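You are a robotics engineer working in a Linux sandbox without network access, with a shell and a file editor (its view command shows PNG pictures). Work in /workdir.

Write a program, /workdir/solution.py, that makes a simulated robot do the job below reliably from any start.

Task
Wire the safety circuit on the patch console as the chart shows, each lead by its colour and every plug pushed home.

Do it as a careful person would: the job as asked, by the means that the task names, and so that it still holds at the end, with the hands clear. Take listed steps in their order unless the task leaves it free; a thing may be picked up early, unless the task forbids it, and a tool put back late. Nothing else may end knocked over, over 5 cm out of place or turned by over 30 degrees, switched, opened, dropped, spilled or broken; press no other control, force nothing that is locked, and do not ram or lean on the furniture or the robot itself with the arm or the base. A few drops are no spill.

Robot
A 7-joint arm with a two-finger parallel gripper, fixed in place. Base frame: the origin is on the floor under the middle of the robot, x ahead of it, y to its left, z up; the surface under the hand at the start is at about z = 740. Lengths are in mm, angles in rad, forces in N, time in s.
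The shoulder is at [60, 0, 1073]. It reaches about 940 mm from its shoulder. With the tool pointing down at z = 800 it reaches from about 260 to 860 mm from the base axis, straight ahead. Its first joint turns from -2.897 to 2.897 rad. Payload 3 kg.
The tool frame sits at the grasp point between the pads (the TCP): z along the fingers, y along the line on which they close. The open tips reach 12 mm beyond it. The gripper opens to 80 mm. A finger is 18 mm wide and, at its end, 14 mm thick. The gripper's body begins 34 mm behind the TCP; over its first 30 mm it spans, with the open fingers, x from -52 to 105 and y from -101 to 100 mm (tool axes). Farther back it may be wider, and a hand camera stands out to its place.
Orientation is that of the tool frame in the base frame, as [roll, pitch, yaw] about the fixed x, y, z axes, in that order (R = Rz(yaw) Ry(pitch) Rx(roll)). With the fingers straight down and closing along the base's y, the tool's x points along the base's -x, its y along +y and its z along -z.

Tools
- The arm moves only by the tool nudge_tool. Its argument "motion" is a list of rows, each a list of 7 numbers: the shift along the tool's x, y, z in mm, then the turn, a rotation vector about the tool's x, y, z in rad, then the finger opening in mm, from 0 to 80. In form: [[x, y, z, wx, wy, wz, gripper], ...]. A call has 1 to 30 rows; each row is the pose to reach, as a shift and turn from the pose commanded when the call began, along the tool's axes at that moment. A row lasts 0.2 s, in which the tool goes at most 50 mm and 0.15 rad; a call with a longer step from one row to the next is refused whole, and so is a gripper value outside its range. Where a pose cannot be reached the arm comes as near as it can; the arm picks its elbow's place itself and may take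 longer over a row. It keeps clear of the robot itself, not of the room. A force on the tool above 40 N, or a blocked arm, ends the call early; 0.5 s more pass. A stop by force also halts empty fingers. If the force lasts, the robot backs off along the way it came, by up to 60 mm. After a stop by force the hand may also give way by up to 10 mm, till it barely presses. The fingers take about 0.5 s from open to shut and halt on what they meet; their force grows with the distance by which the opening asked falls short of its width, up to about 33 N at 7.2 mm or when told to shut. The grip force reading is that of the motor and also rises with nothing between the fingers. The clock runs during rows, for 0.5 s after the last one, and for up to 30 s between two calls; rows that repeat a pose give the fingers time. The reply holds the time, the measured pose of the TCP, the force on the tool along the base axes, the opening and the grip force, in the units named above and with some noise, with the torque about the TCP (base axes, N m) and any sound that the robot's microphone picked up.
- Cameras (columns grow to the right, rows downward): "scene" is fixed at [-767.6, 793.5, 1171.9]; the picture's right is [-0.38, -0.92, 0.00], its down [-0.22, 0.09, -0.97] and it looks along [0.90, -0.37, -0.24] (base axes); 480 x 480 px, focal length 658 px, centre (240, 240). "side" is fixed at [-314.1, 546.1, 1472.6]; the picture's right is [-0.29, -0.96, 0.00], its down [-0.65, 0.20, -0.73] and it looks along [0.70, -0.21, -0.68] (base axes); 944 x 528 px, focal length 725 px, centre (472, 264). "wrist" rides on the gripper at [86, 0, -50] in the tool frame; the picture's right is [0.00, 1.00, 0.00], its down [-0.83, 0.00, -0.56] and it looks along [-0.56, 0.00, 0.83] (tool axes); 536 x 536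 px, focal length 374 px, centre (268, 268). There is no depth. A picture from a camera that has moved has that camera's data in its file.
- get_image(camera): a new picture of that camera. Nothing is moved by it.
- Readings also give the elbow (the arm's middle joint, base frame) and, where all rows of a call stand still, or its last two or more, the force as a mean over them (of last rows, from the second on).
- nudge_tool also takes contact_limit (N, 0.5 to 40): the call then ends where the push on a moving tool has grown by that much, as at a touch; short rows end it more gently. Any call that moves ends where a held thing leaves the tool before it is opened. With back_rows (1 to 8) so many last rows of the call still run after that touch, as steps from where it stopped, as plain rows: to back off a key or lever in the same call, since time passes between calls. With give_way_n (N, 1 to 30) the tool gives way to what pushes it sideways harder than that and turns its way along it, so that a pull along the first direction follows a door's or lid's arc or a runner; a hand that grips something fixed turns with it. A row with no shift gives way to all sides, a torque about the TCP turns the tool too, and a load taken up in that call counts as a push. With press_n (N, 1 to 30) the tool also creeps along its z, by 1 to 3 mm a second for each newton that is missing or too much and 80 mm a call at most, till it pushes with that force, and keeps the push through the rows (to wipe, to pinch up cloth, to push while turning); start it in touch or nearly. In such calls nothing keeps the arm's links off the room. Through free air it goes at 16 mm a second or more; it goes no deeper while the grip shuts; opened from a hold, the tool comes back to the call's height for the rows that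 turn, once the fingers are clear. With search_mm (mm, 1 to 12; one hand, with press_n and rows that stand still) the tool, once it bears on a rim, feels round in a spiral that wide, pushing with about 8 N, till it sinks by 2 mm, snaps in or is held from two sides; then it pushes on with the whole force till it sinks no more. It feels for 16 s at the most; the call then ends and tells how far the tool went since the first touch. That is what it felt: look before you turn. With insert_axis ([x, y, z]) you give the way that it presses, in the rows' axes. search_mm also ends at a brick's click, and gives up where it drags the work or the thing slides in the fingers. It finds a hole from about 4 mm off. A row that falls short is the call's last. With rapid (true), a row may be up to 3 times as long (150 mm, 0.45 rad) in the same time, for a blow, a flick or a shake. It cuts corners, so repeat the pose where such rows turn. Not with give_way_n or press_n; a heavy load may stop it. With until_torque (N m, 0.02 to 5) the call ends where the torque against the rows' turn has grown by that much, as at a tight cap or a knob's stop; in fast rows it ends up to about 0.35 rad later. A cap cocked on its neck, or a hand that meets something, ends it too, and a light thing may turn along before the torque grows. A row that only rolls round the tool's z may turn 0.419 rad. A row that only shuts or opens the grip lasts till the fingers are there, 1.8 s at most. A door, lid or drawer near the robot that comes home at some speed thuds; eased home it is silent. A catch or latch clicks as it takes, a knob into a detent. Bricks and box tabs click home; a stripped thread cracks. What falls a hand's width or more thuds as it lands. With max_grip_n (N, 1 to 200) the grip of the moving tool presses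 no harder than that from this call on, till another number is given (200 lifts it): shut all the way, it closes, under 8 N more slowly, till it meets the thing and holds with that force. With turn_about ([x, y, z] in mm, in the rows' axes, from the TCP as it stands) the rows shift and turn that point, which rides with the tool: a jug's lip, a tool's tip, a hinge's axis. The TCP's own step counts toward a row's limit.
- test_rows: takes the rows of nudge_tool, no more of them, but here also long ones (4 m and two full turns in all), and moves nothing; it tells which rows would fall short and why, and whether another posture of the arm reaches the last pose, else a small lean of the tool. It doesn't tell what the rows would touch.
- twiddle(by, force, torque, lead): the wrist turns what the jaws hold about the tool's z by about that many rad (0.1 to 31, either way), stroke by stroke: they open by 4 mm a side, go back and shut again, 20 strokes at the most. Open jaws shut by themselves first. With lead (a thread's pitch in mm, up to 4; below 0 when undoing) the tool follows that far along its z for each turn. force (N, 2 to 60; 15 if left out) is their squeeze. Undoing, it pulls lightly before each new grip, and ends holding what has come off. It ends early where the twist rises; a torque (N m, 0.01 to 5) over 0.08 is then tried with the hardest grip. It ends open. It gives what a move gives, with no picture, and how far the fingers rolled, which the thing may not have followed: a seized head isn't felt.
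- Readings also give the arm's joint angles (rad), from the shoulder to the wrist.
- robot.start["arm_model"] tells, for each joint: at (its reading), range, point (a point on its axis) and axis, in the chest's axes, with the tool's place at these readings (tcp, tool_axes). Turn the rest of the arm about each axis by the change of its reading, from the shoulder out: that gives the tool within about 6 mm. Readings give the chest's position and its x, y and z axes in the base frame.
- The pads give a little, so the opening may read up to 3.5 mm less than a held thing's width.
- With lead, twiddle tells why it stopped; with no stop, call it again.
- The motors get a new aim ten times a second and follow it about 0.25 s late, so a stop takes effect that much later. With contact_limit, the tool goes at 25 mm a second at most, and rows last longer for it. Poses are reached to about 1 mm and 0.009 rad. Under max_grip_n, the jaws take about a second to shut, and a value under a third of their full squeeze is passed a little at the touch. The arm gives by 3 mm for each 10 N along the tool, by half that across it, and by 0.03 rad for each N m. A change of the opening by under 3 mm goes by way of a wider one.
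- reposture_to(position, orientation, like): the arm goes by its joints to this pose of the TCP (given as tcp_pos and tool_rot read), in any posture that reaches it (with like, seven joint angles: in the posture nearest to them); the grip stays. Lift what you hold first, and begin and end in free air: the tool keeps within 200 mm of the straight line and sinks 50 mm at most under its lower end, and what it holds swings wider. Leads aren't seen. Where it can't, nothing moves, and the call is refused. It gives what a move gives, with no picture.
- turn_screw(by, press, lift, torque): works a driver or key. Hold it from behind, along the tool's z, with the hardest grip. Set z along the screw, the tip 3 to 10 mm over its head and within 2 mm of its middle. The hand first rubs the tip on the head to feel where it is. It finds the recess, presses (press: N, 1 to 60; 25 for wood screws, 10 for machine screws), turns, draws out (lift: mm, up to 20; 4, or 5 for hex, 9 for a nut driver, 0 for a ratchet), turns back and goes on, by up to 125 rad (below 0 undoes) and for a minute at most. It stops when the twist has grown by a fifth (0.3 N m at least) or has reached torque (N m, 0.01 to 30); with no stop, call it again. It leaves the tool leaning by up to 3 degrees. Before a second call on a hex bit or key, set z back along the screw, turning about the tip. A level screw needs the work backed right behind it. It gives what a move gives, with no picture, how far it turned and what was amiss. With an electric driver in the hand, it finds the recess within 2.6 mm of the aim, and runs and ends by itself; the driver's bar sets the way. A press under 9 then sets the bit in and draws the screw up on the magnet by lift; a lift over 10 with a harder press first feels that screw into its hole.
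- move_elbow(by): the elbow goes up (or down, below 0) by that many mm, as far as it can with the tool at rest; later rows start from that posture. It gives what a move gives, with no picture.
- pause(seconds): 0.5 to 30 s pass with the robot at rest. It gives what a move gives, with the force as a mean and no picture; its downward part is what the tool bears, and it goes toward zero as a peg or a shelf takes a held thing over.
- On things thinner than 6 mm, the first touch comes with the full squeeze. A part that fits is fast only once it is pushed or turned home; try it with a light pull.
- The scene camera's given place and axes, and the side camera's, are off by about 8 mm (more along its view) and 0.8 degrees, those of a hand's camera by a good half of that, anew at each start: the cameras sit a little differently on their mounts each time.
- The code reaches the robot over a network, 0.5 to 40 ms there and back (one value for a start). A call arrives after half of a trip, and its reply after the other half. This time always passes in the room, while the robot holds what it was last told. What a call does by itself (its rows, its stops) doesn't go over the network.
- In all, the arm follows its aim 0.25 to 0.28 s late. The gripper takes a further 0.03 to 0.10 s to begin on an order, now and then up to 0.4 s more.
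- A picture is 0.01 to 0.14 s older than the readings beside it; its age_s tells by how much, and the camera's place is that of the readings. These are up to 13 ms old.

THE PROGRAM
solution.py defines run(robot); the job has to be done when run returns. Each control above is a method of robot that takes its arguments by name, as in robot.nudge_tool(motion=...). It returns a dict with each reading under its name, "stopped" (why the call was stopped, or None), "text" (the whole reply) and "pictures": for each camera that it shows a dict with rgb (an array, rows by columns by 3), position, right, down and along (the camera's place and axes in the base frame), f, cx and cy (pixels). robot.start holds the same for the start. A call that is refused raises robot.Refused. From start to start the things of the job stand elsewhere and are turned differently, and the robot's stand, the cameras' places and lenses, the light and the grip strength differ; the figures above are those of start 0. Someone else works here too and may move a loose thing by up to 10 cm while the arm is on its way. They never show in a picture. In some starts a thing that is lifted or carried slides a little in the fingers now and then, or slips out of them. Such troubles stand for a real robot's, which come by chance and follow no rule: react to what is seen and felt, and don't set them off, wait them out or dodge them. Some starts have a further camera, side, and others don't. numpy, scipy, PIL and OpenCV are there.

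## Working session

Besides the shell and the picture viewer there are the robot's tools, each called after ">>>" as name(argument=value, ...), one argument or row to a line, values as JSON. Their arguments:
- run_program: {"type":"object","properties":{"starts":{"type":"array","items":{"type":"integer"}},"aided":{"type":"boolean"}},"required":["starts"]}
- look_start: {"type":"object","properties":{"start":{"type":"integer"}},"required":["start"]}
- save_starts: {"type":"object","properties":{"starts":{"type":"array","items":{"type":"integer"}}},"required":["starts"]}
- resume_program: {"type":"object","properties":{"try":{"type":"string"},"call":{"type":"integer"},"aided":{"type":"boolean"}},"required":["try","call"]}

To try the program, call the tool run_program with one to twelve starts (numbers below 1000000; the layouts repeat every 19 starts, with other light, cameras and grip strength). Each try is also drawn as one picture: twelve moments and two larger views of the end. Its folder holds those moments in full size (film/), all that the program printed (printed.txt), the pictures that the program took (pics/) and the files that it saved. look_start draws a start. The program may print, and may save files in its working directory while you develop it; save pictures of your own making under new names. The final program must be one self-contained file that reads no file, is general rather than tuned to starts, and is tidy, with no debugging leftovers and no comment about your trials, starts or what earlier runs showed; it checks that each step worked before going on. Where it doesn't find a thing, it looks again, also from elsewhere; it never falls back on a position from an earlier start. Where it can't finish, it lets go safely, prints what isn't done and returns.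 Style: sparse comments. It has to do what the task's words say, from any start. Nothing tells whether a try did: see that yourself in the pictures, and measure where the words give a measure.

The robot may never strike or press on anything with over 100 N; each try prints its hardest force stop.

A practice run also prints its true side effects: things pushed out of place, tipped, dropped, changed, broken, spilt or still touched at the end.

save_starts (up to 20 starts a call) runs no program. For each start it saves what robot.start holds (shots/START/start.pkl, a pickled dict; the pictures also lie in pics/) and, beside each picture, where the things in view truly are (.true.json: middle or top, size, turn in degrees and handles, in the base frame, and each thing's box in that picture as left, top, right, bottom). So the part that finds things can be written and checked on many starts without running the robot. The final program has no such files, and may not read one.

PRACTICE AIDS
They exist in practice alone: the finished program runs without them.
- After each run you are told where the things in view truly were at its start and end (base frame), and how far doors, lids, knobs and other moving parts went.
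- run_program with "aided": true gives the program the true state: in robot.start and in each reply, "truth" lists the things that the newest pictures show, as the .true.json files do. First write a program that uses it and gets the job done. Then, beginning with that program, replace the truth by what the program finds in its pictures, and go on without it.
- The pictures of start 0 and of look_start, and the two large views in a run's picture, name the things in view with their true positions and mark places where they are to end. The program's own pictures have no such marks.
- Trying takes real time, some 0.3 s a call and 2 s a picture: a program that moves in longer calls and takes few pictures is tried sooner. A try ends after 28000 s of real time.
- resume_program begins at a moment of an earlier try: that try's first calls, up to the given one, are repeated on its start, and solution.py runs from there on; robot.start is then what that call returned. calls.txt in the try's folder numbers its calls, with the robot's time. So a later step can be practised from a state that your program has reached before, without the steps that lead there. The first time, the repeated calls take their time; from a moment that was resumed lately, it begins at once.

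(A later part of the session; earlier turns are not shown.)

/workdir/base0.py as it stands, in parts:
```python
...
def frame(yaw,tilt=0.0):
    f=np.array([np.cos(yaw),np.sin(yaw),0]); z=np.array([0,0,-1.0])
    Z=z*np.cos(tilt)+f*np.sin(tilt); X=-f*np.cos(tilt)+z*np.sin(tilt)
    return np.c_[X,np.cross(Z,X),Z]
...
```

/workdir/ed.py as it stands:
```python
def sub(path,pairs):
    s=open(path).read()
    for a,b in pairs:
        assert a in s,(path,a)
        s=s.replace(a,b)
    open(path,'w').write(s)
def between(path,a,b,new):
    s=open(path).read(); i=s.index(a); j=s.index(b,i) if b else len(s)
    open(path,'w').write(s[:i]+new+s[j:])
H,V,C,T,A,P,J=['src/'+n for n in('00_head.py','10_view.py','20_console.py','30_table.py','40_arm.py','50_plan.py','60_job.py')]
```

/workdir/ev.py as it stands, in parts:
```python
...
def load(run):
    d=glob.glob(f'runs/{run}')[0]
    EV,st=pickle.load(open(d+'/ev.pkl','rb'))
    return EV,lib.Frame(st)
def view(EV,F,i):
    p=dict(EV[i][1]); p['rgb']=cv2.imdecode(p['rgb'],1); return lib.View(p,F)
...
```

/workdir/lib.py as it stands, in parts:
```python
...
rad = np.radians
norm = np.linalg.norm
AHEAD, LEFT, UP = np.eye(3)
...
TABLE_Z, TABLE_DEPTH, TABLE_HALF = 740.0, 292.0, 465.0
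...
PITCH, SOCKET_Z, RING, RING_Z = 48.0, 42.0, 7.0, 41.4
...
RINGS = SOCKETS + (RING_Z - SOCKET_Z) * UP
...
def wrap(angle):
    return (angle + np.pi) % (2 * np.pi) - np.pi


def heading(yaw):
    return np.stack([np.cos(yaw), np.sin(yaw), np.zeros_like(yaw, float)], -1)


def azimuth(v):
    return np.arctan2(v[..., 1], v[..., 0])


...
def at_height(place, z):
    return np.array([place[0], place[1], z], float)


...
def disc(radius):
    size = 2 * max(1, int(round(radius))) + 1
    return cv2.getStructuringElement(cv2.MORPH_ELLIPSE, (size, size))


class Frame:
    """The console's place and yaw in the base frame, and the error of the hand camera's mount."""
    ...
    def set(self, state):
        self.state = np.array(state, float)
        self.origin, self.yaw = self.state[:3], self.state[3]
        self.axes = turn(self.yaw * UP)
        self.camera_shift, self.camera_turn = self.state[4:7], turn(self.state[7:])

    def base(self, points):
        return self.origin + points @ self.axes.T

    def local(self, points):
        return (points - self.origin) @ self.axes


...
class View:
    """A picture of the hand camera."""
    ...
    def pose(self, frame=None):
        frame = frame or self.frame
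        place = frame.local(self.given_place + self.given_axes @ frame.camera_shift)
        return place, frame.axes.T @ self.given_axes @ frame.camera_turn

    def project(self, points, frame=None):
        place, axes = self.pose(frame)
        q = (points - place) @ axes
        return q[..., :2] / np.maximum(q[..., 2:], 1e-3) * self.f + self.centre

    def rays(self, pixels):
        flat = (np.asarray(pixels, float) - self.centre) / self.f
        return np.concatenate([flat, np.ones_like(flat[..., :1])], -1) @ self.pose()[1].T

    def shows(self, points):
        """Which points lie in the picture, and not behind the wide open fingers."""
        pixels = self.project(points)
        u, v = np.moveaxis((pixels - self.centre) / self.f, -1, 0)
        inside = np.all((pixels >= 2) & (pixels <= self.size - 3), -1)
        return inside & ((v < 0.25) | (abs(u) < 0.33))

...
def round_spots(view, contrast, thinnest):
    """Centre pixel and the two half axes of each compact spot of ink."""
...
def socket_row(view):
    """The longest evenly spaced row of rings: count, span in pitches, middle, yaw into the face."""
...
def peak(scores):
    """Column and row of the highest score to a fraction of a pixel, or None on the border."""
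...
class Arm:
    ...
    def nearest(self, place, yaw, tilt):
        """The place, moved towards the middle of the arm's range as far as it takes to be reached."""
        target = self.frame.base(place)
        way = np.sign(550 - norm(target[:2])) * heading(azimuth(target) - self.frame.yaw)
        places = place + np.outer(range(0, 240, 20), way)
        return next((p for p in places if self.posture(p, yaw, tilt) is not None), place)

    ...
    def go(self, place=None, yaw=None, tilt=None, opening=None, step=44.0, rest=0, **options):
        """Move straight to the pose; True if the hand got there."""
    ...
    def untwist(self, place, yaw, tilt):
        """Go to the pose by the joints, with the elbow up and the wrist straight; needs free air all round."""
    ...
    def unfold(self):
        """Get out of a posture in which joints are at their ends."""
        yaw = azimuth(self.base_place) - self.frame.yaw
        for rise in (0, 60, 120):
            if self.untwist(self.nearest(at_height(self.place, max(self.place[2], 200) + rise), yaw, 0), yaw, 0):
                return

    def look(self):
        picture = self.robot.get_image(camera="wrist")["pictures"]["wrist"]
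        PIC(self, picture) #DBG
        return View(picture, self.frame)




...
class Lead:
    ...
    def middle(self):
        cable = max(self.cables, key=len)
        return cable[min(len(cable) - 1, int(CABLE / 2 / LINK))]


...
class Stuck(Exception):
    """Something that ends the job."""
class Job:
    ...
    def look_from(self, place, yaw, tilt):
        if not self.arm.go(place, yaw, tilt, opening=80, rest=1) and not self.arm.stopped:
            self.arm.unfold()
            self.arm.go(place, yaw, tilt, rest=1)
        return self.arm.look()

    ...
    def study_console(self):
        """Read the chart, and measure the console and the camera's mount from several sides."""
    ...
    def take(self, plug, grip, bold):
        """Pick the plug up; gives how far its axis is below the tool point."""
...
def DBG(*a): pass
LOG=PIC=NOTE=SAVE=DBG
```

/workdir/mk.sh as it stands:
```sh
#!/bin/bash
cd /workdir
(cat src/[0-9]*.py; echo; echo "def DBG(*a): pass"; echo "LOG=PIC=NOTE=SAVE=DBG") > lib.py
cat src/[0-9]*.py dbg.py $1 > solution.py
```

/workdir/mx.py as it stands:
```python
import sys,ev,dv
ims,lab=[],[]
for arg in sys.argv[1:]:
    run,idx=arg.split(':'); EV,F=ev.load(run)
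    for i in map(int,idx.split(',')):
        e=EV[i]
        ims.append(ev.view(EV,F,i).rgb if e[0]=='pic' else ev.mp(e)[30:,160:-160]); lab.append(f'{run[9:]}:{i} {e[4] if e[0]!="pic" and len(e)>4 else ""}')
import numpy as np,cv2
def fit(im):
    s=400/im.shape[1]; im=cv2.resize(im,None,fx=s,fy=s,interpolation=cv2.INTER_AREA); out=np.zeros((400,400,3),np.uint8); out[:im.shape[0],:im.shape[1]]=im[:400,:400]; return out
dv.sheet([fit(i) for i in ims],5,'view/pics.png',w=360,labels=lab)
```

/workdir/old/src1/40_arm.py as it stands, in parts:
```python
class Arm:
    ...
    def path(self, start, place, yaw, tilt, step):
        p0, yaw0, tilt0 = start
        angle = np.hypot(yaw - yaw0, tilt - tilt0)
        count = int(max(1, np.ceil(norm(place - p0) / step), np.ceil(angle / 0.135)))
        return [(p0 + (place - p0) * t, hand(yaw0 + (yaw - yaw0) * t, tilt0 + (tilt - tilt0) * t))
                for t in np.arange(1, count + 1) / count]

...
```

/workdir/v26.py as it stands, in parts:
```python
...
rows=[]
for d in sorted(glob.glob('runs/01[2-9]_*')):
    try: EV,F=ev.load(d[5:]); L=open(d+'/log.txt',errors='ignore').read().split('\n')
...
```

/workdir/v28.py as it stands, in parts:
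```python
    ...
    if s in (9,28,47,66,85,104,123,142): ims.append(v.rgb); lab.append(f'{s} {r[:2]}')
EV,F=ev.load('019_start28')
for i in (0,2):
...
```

View /workdir/view/pics.png

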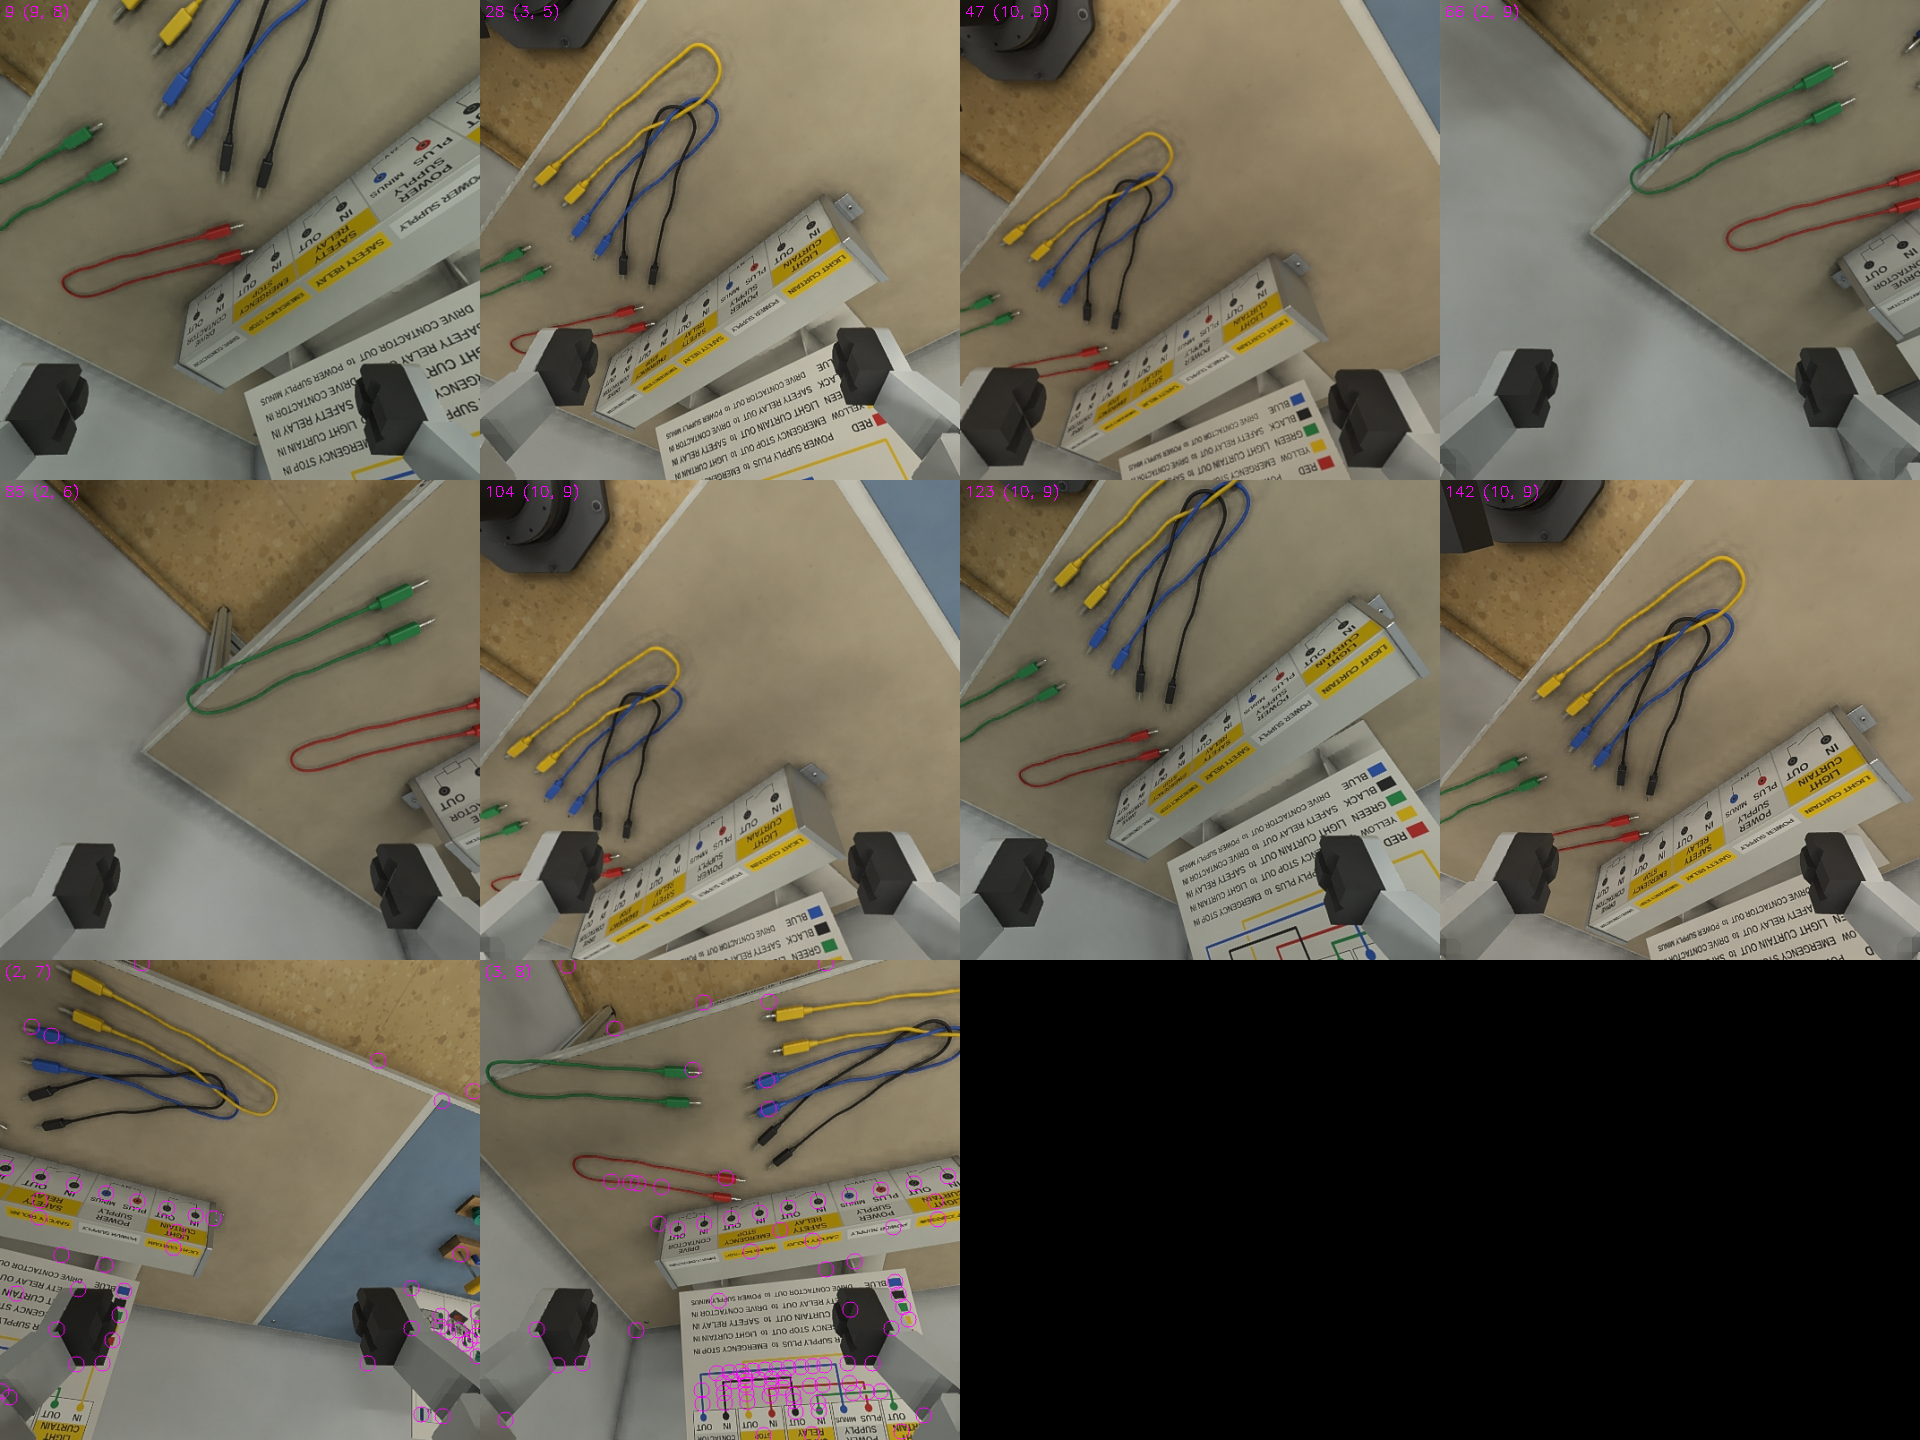

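```bash
cd /workdir && cat > v29.py <<'EOF'
import os,ev,dv,json
from lib import *
np.set_printoptions(precision=2,suppress=True,linewidth=200)
EV,F=ev.load('019_start28')
def rings(s):
    # console pose from the calibrated frame of a run on the same layout
    import glob
    for d in sorted(glob.glob('runs/01[2-9]_*')):
        t=int(d.split('start')[1].split('_')[0])
        if t%19==s%19 and t!=28:
            try: return ev.load(d[5:])[1].base(RINGS)-TABLE_Z*UP
            except Exception: pass
def rep(v,R,tag):
    cam=v.pose()[0]; px=v.project(R); out=[]
    sp=list(round_spots(v,0.62,1))
    for p in px[v.shows(R)]:
        pixel,h=min(sp,key=lambda s:norm(s[0]-p))
        if norm(pixel-p)>14: continue
        ray=v.rays(pixel); depth=(RING_Z-cam[2])/ray[2]
        out.append([*(cam+ray*depth)[:2],*(h*depth/v.f/RING)])
    out=np.array(out)
    if len(out)>3: print(tag,len(out),'pitch',(np.median(norm(np.diff(out[:,:2],axis=0),axis=1))/PITCH).round(3),'short',out[:,2].min().round(2),'long',out[:,3].min().round(2),out[:,3].max().round(2),'f',round(v.f),socket_row(v)[:2])
rep(ev.view(EV,F,2),rings(28),'28:2'); rep(ev.view(EV,F,0),rings(28),'28:0')
for s in sorted(map(int,os.listdir('shots'))):
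    R=rings(s)
    if R is not None: rep(View(dv.load(s)['pictures']['wrist'],Frame()),R,s)
EOF
python v29.py
```

```text
28:2 10 pitch 0.96 short 0.64 long 0.94 1.19 f 374 (3, 8)
28:0 6 pitch 0.965 short 0.66 long 0.94 1.14 f 374 (2, 7)
0 7 pitch 1.009 short 0.22 long 0.55 1.04 f 374 (2, 6)
1 6 pitch 1.007 short 0.51 long 0.99 1.21 f 374 (6, 5)
3 7 pitch 0.996 short 0.56 long 1.02 1.19 f 374 (7, 6)
4 9 pitch 0.999 short 0.32 long 0.86 1.27 f 374 (7, 6)
5 10 pitch 0.982 short 0.51 long 0.91 1.11 f 374 (10, 9)
6 6 pitch 0.992 short 0.55 long 0.93 1.19 f 374 (6, 5)
7 10 pitch 0.98 short 0.48 long 0.95 1.09 f 374 (10, 9)
8 7 pitch 0.979 short 0.4 long 0.67 1.12 f 374 (9, 9)
9 9 pitch 1.014 short 0.45 long 0.97 1.29 f 374 (9, 8)
10 5 pitch 1.009 short 0.73 long 1.0 1.23 f 374 (5, 4)
11 10 pitch 1.027 short 0.54 long 0.96 1.09 f 374 (10, 9)
12 7 pitch 0.991 short 0.43 long 0.81 1.23 f 374 (7, 6)
13 7 pitch 0.979 short 0.66 long 1.03 1.11 f 374 (7, 6)
14 9 pitch 0.976 short 0.4 long 0.91 1.07 f 374 (10, 9)
15 6 pitch 1.004 short 0.52 long 1.0 1.21 f 374 (6, 5)
16 8 pitch 0.964 short 0.57 long 1.04 1.19 f 374 (9, 8)
17 5 pitch 1.017 short 0.21 long 0.35 1.05 f 374 (5, 4)
18 6 pitch 1.003 short 0.41 long 0.87 1.15 f 374 (6, 5)
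28 10 pitch 0.954 short 0.37 long 0.88 1.04 f 374 (3, 5)
47 9 pitch 1.029 short 0.39 long 0.98 1.1 f 374 (10, 9)
104 8 pitch 0.985 short 0.43 long 0.97 1.14 f 374 (10, 9)
123 10 pitch 1.003 short 0.38 long 0.94 1.11 f 374 (10, 9)
142 10 pitch 0.994 short 0.48 long 0.98 1.13 f 374 (10, 9)
161 10 pitch 1.0 short 0.35 long 0.81 0.97 f 374 (10, 9)
180 8 pitch 1.007 short 0.19 long 0.36 1.05 f 374 (8, 7)
201 5 pitch 1.005 short 0.29 long 0.76 0.94 f 374 (2, 5)
202 10 pitch 0.985 short 0.41 long 0.94 1.17 f 374 (10, 9)
204 4 pitch 1.001 short 0.2 long 0.51 0.91 f 374 (3, 4)
205 8 pitch 1.001 short 0.43 long 0.99 1.28 f 374 (8, 7)
206 4 pitch 0.987 short 0.69 long 1.05 1.21 f 374 (4, 3)
207 5 pitch 1.065 short 0.59 long 0.96 1.07 f 374 (2, 6)
208 6 pitch 0.992 short 0.41 long 0.94 1.1 f 374 (7, 6)
```

```bash
cd /workdir && cat > e41.py <<'EOF'
from ed import *
between(C,'def socket_row(view):','def peak(','''@dataclass
class Row:
    """Evenly spaced rings: how many were seen, their span in pitches, their middle and the yaw into the face."""
    count: int = 0
    span: int = 0
    middle: np.ndarray | None = None
    facing: float = 0.0


def socket_row(view):
    """The longest row of rings, which unlike the chart's dots are mostly black."""
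    camera, spots, black = view.pose()[0], [], []
    smooth = cv2.blur(view.rgb, (3, 3)).astype(float)
    ratio = smooth / np.maximum(cv2.dilate(smooth, disc(9)), 1)
    for pixel, half_axes in round_spots(view, 0.62, 1):
        ray = view.rays(pixel)
        depth = (RING_Z - camera[2]) / min(ray[2], -1e-3)
        short, long = half_axes * depth / view.f
        if 0.65 * RING < long < 1.5 * RING and short > 0.25 * RING:
            spots.append(camera + ray * depth)
            black.append(np.ptp(ratio[int(round(pixel[1])), int(round(pixel[0]))]) < 0.15)
    best = Row()
    for (a, b), span in itertools.product(itertools.combinations(spots, 2), range(3, len(RINGS))):
        if abs(norm(b - a) / span / PITCH - 1) > 0.1:
            continue
        gaps = norm(np.linspace(a, b, span + 1)[:, None] - spots, axis=2)
        hits = gaps.argmin(1)[gaps.min(1) < 4]
        if len(hits) > best.count and np.mean(np.take(black, hits)) > 0.55:
            facing = np.cross(UP, b - a)
            best = Row(len(hits), span, (a + b) / 2, azimuth(facing * np.sign(facing @ (a - camera))))
    return best


''')
between(J,'    def look_from(','    def study_console(','''    def look_from(self, place, yaw, tilt, **options):
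        if not self.arm.go(place, yaw, tilt, opening=80, rest=1, **options) and not self.arm.stopped:
            self.arm.unfold()
            self.arm.go(place, yaw, tilt, rest=1, **options)
        return self.arm.look()

    def search(self):
        """Views from ever farther to the sides of where the hand began."""
        start = azimuth(self.arm.place)
        yield View(self.arm.robot.start["pictures"]["wrist"], self.frame)
        for swing, aside in rad([(0, 0), (0, 40), (0, -40), (25, 20), (-25, -20), (-50, -20), (0, 0), (50, 20)]):
            place = 410 * heading(start + swing) + 370 * UP
            yield self.look_from(place, start + swing + aside, rad(8), contact_limit=10)

    def find_console(self):
        """Look for the row of sockets, until two views agree on it."""
        for view in self.search():
            row = socket_row(view)
            for back in (190, 165, 180):
                if row.count < 5:
                    break
                view = self.look_from(row.middle - back * heading(row.facing) + 1.8 * back * UP, row.facing, rad(8))
                row, before = socket_row(view), row
                LOG("row", before, row) #DBG
                if row.count >= 8 and row.span == len(RINGS) - 1 and norm(row.middle - before.middle) < 20:
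                    self.frame.set([*row.middle[:2], TABLE_Z, row.facing, *np.zeros(6)])
                    return
        raise Stuck("the console wasn't found")

''')
between(A,'    def unfold(self):','    def look(self):','''    def unfold(self):
        """Get out of a posture in which joints are at their ends or the hand is against the robot's body."""
        outward = azimuth(self.base_place) - self.frame.yaw
        for reach, height in ((330, 200), (400, 260), (460, 320)):
            place = self.place + max(0, reach - norm(self.base_place[:2])) * heading(outward)
            if self.untwist(self.nearest(at_height(place, max(place[2], height)), outward, 0), outward, 0):
                return

''')
EOF
python e41.py && ./mk.sh && cat > v30.py <<'EOF'
import os,ev,dv,glob,time
from lib import *
np.set_printoptions(precision=1,suppress=True,linewidth=200)
FR={}
for d in sorted(glob.glob('runs/01[2-9]_*')):
    t=int(d.split('start')[1].split('_')[0])
    if t!=28 and os.path.exists(d+'/ev.pkl'):
        if t%19 not in FR: FR[t%19]=ev.load(d[5:])[1]
def rep(v,s,tag):
    t=time.time(); r=socket_row(v); F=FR.get(s%19)
    off='' if F is None or r.count<4 else (F.local(r.middle+TABLE_Z*UP)[:2].round(),round(np.degrees(wrap(r.facing-F.yaw)),1))
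    print(tag,r.count,r.span,*off,end=' | ')
for s in sorted(map(int,os.listdir('shots'))): rep(View(dv.load(s)['pictures']['wrist'],Frame()),s,f'{s}:')
print()
EV,F=ev.load('019_start28')
for i in range(5): rep(ev.view(EV,F,i),28,f'28.{i}:')
print()
for d in sorted(glob.glob('runs/01[79]_*')):
    s=int(d.split('start')[1]); 
    if s==28: continue
    EV,F=ev.load(d[5:])
    for i in range(4):
        if EV[i][2][2]>740+300: rep(ev.view(EV,Frame(),i),s,f'{s}.{i}:')
EOF
python v30.py
```

```text
0: 6 5 [ 2. 94.] 0.4 | 1: 6 5 [ -2. -89.] -0.6 | 2: 2 5 | 3: 7 6 [ 1. 75.] -0.1 | 4: 9 8 [ -2. -27.] -0.4 | 5: 10 9 [-12.   4.] -0.2 | 6: 6 5 [ -4. -95.] 0.3 | 7: 10 9 [-4. -2.] -0.1 | 8: 9 9 [-6. 12.] -0.3 | 9: 9 8 [  0. -30.] 0.0 | 10: 5 4 [  -2. -124.] 0.4 | 11: 10 9 [2. 7.] 0.6 | 12: 7 6 [ -3. -67.] 0.2 | 13: 7 6 [ -9. -68.] -0.1 | 14: 10 9 [-7.  9.] -0.7 | 15: 6 5 [   5. -101.] 0.1 | 16: 9 8 [-6. -9.] -0.3 | 17: 5 4 [ -11. -120.] -0.7 | 18: 6 5 [ 0. 92.] 0.1 | 28: 10 9 [-7.  7.] 0.0 | 47: 10 9 [  1. -14.] -0.6 | 66: 2 5 | 85: 2 8 | 104: 10 9 [4. 2.] -0.0 | 123: 10 9 [ 0. -3.] 0.7 | 142: 10 9 [ 6. -6.] 0.4 | 161: 10 9 [13. -5.] -0.1 | 180: 8 7 [ -6. -53.] 0.4 | 199: 2 8 | 200: 4 3 [ -11. -143.] 0.6 | 201: 5 5 [  2. -98.] 0.3 | 202: 10 9 [-4.  4.] -0.1 | 203: 2 4 | 204: 3 4 | 205: 8 7 [  4. -48.] -0.0 | 206: 4 3 [  -5. -150.] 0.1 | 207: 8 7 [ 17. -51.] 0.1 | 208: 7 6 [  0. -76.] -0.0 | 209: 4 8 [ 125. -447.] -89.8 | 
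28.0: 7 6 [-5. 77.] 0.1 | 28.1: 3 7 | 28.2: 10 9 [-7. -6.] 0.2 | 28.3: 3 7 | 28.4: 3 3 | 
19.0: 10 9 [-3. -5.] 0.1 | 19.1: 10 9 [ 1. -5.] 0.2 | 20.0: 10 9 [ 5. -8.] -0.4 | 20.1: 10 9 [ 8. -5.] -0.5 | 26.0: 6 5 [  -1. -103.] 0.7 | 26.1: 10 9 [ 5. -4.] 0.2 | 26.2: 10 9 [ 9. -4.] 0.2 | 27.0: 10 9 [4. 2.] -0.3 | 32.0: 10 9 [ 4. -2.] 0.4 | 41.0: 10 9 [-1.  7.] 0.4 | 43.0: 10 9 [ 4. -4.] -0.1 | 43.1: 10 9 [ 3. -4.] -0.1 | 48.0: 10 9 [ 7. -3.] -0.4 | 48.1: 10 9 [ 7. -3.] -0.2 | 50.0: 9 8 [ -3. -18.] 0.3 | 50.1: 10 9 [-2.  7.] 0.2 | 50.2: 10 9 [1. 5.] 0.3 | 52.0: 10 9 [-0. -7.] -0.4 | 52.1: 10 9 [-2. -5.] -0.4 | 23.0: 10 9 [-3.  3.] 0.7 | 23.1: 10 9 [-3.  1.] 0.5 | 34.0: 5 4 [   4. -117.] 0.3 | 34.1: 10 9 [4. 2.] 0.3 | 34.2: 10 9 [4. 2.] 0.2 | 34.3: 10 9 [2. 2.] -0.0 | 35.0: 10 9 [11.  5.] -0.4 | 35.1: 10 9 [8. 4.] -0.3 | 37.0: 10 9 [-3. -5.] -0.7 | 37.1: 10 9 [-3. -3.] -0.6 | 38.0: 6 5 [-11. -96.] 0.3 | 38.1: 10 9 [-10.  -5.] 0.4 | 38.2: 10 9 [-8. -6.] 0.4 | 40.0: 10 9 [ 6. -4.] -0.3 | 40.1: 10 9 [ 6. -4.] -0.3 | 44.0: 10 9 [-1.  2.] 0.1 | 44.1: 10 9 [-2.  2.] 0.2 | 49.0: 10 9 [ 1. -6.] -0.2 | 49.1: 10 9 [-1. -5.] -0.3 | 60.0: 9 8 [ -3. -27.] -0.3 | 60.1: 10 9 [-3. -3.] -0.3 | 60.2: 10 9 [-5. -2.] -0.4 | 69.0: 10 9 [-8. -0.] 0.4 | 71.0: 10 9 [4. 4.] 0.3 | 71.1: 10 9 [1. 4.] 0.4 | 
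```

```bash
cd /workdir && for s in 60 49 37 34; do echo == $s; grep -a '^NOTE\|^amounts\|^seated' runs/019_start$s/log.txt | grep -av 'refined\|spotted' | grep -a -B5 -A5 "didn't snap" | cut -c1-200 | sed 's/np.float64//g'; done
```

```text
== 60
NOTE 64 take red
NOTE 72 trouble the plug has slipped out
NOTE 76 take red
NOTE 84 search
NOTE 85 pushed [-36.91  -2.03  10.38] 
NOTE 86 trouble the plug didn't snap home
amounts {'red': (0.0), 'yellow': (0.0), 'green': (0.0), 'black': (0.0), 'blue': (0.0)}
NOTE 90 take red
NOTE 98 pushed [-25.31   1.06  11.08] heard: snap
NOTE 102 move blue
NOTE 111 take blue
== 49
NOTE 34 pushed [-26.4   -0.53  11.2 ] heard: snap
NOTE 38 take yellow
NOTE 46 search
NOTE 47 pushed [-16.09  -0.32  15.5 ] 
NOTE 49 pushed [-16.09  -0.22  10.8 ] 
NOTE 50 trouble the plug didn't snap home
amounts {'red': (0.0), 'yellow': (477.15541580654985), 'green': (0.0), 'black': (8.933071202476592), 'blue': (0.0)}
NOTE 54 take redo 0
NOTE 59 pushed [-24.4   -0.52  11.  ] heard: snap
NOTE 63 move yellow
NOTE 67 trouble the cable is too near the console
== 37
NOTE 50 move black
NOTE 59 take black
NOTE 67 search
NOTE 68 pushed [-28.48   2.41  19.31] 
NOTE 70 pushed [-16.67   0.23   9.91] 
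NOTE 71 trouble the plug didn't snap home
amounts {'red': (0.0), 'yellow': (0.0), 'green': (0.0), 'black': (0.0), 'blue': (0.0)}
NOTE 75 move black
NOTE 84 move blue
NOTE 93 take blue
NOTE 101 pushed [-24.13  -0.08   9.81] heard: snap
== 34
NOTE 39 move black
NOTE 48 take black
NOTE 56 search
NOTE 57 pushed [-30.01  -1.68  20.91] 
NOTE 59 pushed [-22.44  -0.05  11.91] 
NOTE 60 trouble the plug didn't snap home
amounts {'red': (0.0), 'yellow': (0.0), 'green': (0.0), 'black': (0.0), 'blue': (0.0)}
NOTE 64 take black
NOTE 68 trouble the plug isn't square in the fingers
NOTE 72 move black
NOTE 81 take black
```

```bash
cd /workdir && python mx.py 019_start49:38,42,43,44,45,48,54 019_start37:59,62,63,64,65,66,69 019_start34:48,51,52,53,54,55,58 019_start60:76,79,80,83; grep -a -A22 'NOTE 59 take' runs/019_start37/log.txt | cut -c1-140 | grep -av 'pic '
```

```text
NOTE 59 take black
  . go t=377.6 [-146.2  -54.2  130. ] y=76 t=5.3 e=[-0.7 -0.3  0. ] 0.3 F=[-1.4  0.1 -0.2] w=80.0 q=[ 0.64 -0.09 -0.53  2.82  0.11  0.37 -1.
NOTE 61 refined [-0.65 -1.45  0.  ] 0.2 0.79
grip Grip(place=array([-146.16,  -55.31,   20.  ]), yaw=np.float64(1.3372163994496038), tilt=np.float64(0.4363323129985824), opening=np.floa
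  . go t=379.2 [-151.2  -75.2   61.8] y=77 t=25.0 e=[-0.5 -0.8 -0.2] 0.3 F=[-0.3 -0.4  0.2] w=24.5 q=[ 0.62  0.21 -0.54  2.7   1.39  0.53 -2
  . go t=380.6 [-148.6  -61.7   34.5] y=77 t=25.2 e=[-0.8  0.4 -0.5] 0.3 F=[0.1 0.  0. ] w=24.5 q=[ 0.66  0.33 -0.53  2.64  1.54  0.57 -2.65
  . go t=381.6 [-147.4  -62.5   34.7] y=77 t=24.8 e=[ 0.4 -0.4 -0.3] 0.4 F=[-0.1  0.3  0.1] w=24.5 q=[ 0.66  0.34 -0.54  2.64  1.52  0.57 -2
  . go t=383.1 [-145.7  -56.6   23.1] y=77 t=25.2 e=[0.8 0.1 0.1] 0.5 F=[ 0.2 -0.4  0. ] w=24.5 q=[ 0.65  0.38 -0.51  2.62  1.59  0.58 -2.68
  . go t=384.6 [-146.1  -55.    20.4] y=77 t=25.2 e=[0.  0.3 0.4] 0.2 F=[-0.2 -0.7 -0.1] w=24.5 q=[ 0.65  0.39 -0.51  2.61  1.6   0.58 -2.69
  . go t=386.0 [-146.1  -55.    20.4] y=77 t=25.2 e=[0. 0. 0.] 0.2 F=[-0.  -0.1 -0. ] w=11.1 q=[ 0.65  0.39 -0.5   2.61  1.6   0.58 -2.69] 
  . go t=388.4 [-152.2  -74.1   60.9] y=77 t=25.2 e=[-1.6 -0.2 -1.1] 0.2 F=[ 0.2 -0.2 -0.6] w=12.0 q=[ 0.65  0.22 -0.58  2.7   1.39  0.54 -2
  . go t=391.8 [-150.1  -73.3  130.6] y=77 t=-0.2 e=[2.1 0.8 0.6] 0.2 F=[-0.7  0.6 -1.2] w=10.6 q=[ 0.65 -0.11 -0.6   2.81 -0.16  0.42 -1.14
  . go t=394.9 [-110.5  -24.1  129.1] y=0 t=0.1 e=[ 0.5  0.2 -0.9] 0.3 F=[0.3 0.2 0. ] w=10.6 q=[ 0.65  0.02 -0.45  2.67  0.02  0.45  0.18] 
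  . go t=398.1 [-51.1 -24.6 100.5] y=-0 t=25.1 e=[-0.1 -0.3 -0.9] 0.2 F=[ 0.3  0.2 -0.7] w=10.6 q=[ 0.56  0.29 -0.34  2.7   0.07 -0.26  0.18
  . go t=400.4 [-50.6 -25.6  59.8] y=0 t=25.0 e=[ 0.4 -1.3  0.4] 0.2 F=[ 0.2 -0.4 -0.6] w=10.6 q=[ 0.46  0.43 -0.25  2.66  0.02 -0.36  0.24]
  . go t=401.4 [-48.5 -23.6  56.3] y=0 t=25.0 e=[-0.5  0.7 -0.1] 0.2 F=[ 0.8 -0.1 -0.3] w=10.6 q=[ 0.46  0.45 -0.25  2.65  0.02 -0.36  0.24]
  . go t=402.3 [-48.5 -24.8  56.1] y=0 t=25.0 e=[-0.5 -0.5 -0.3] 0.2 F=[0.4 0.2 0.3] w=10.6 q=[ 0.46  0.45 -0.25  2.65  0.02 -0.36  0.24] 
```

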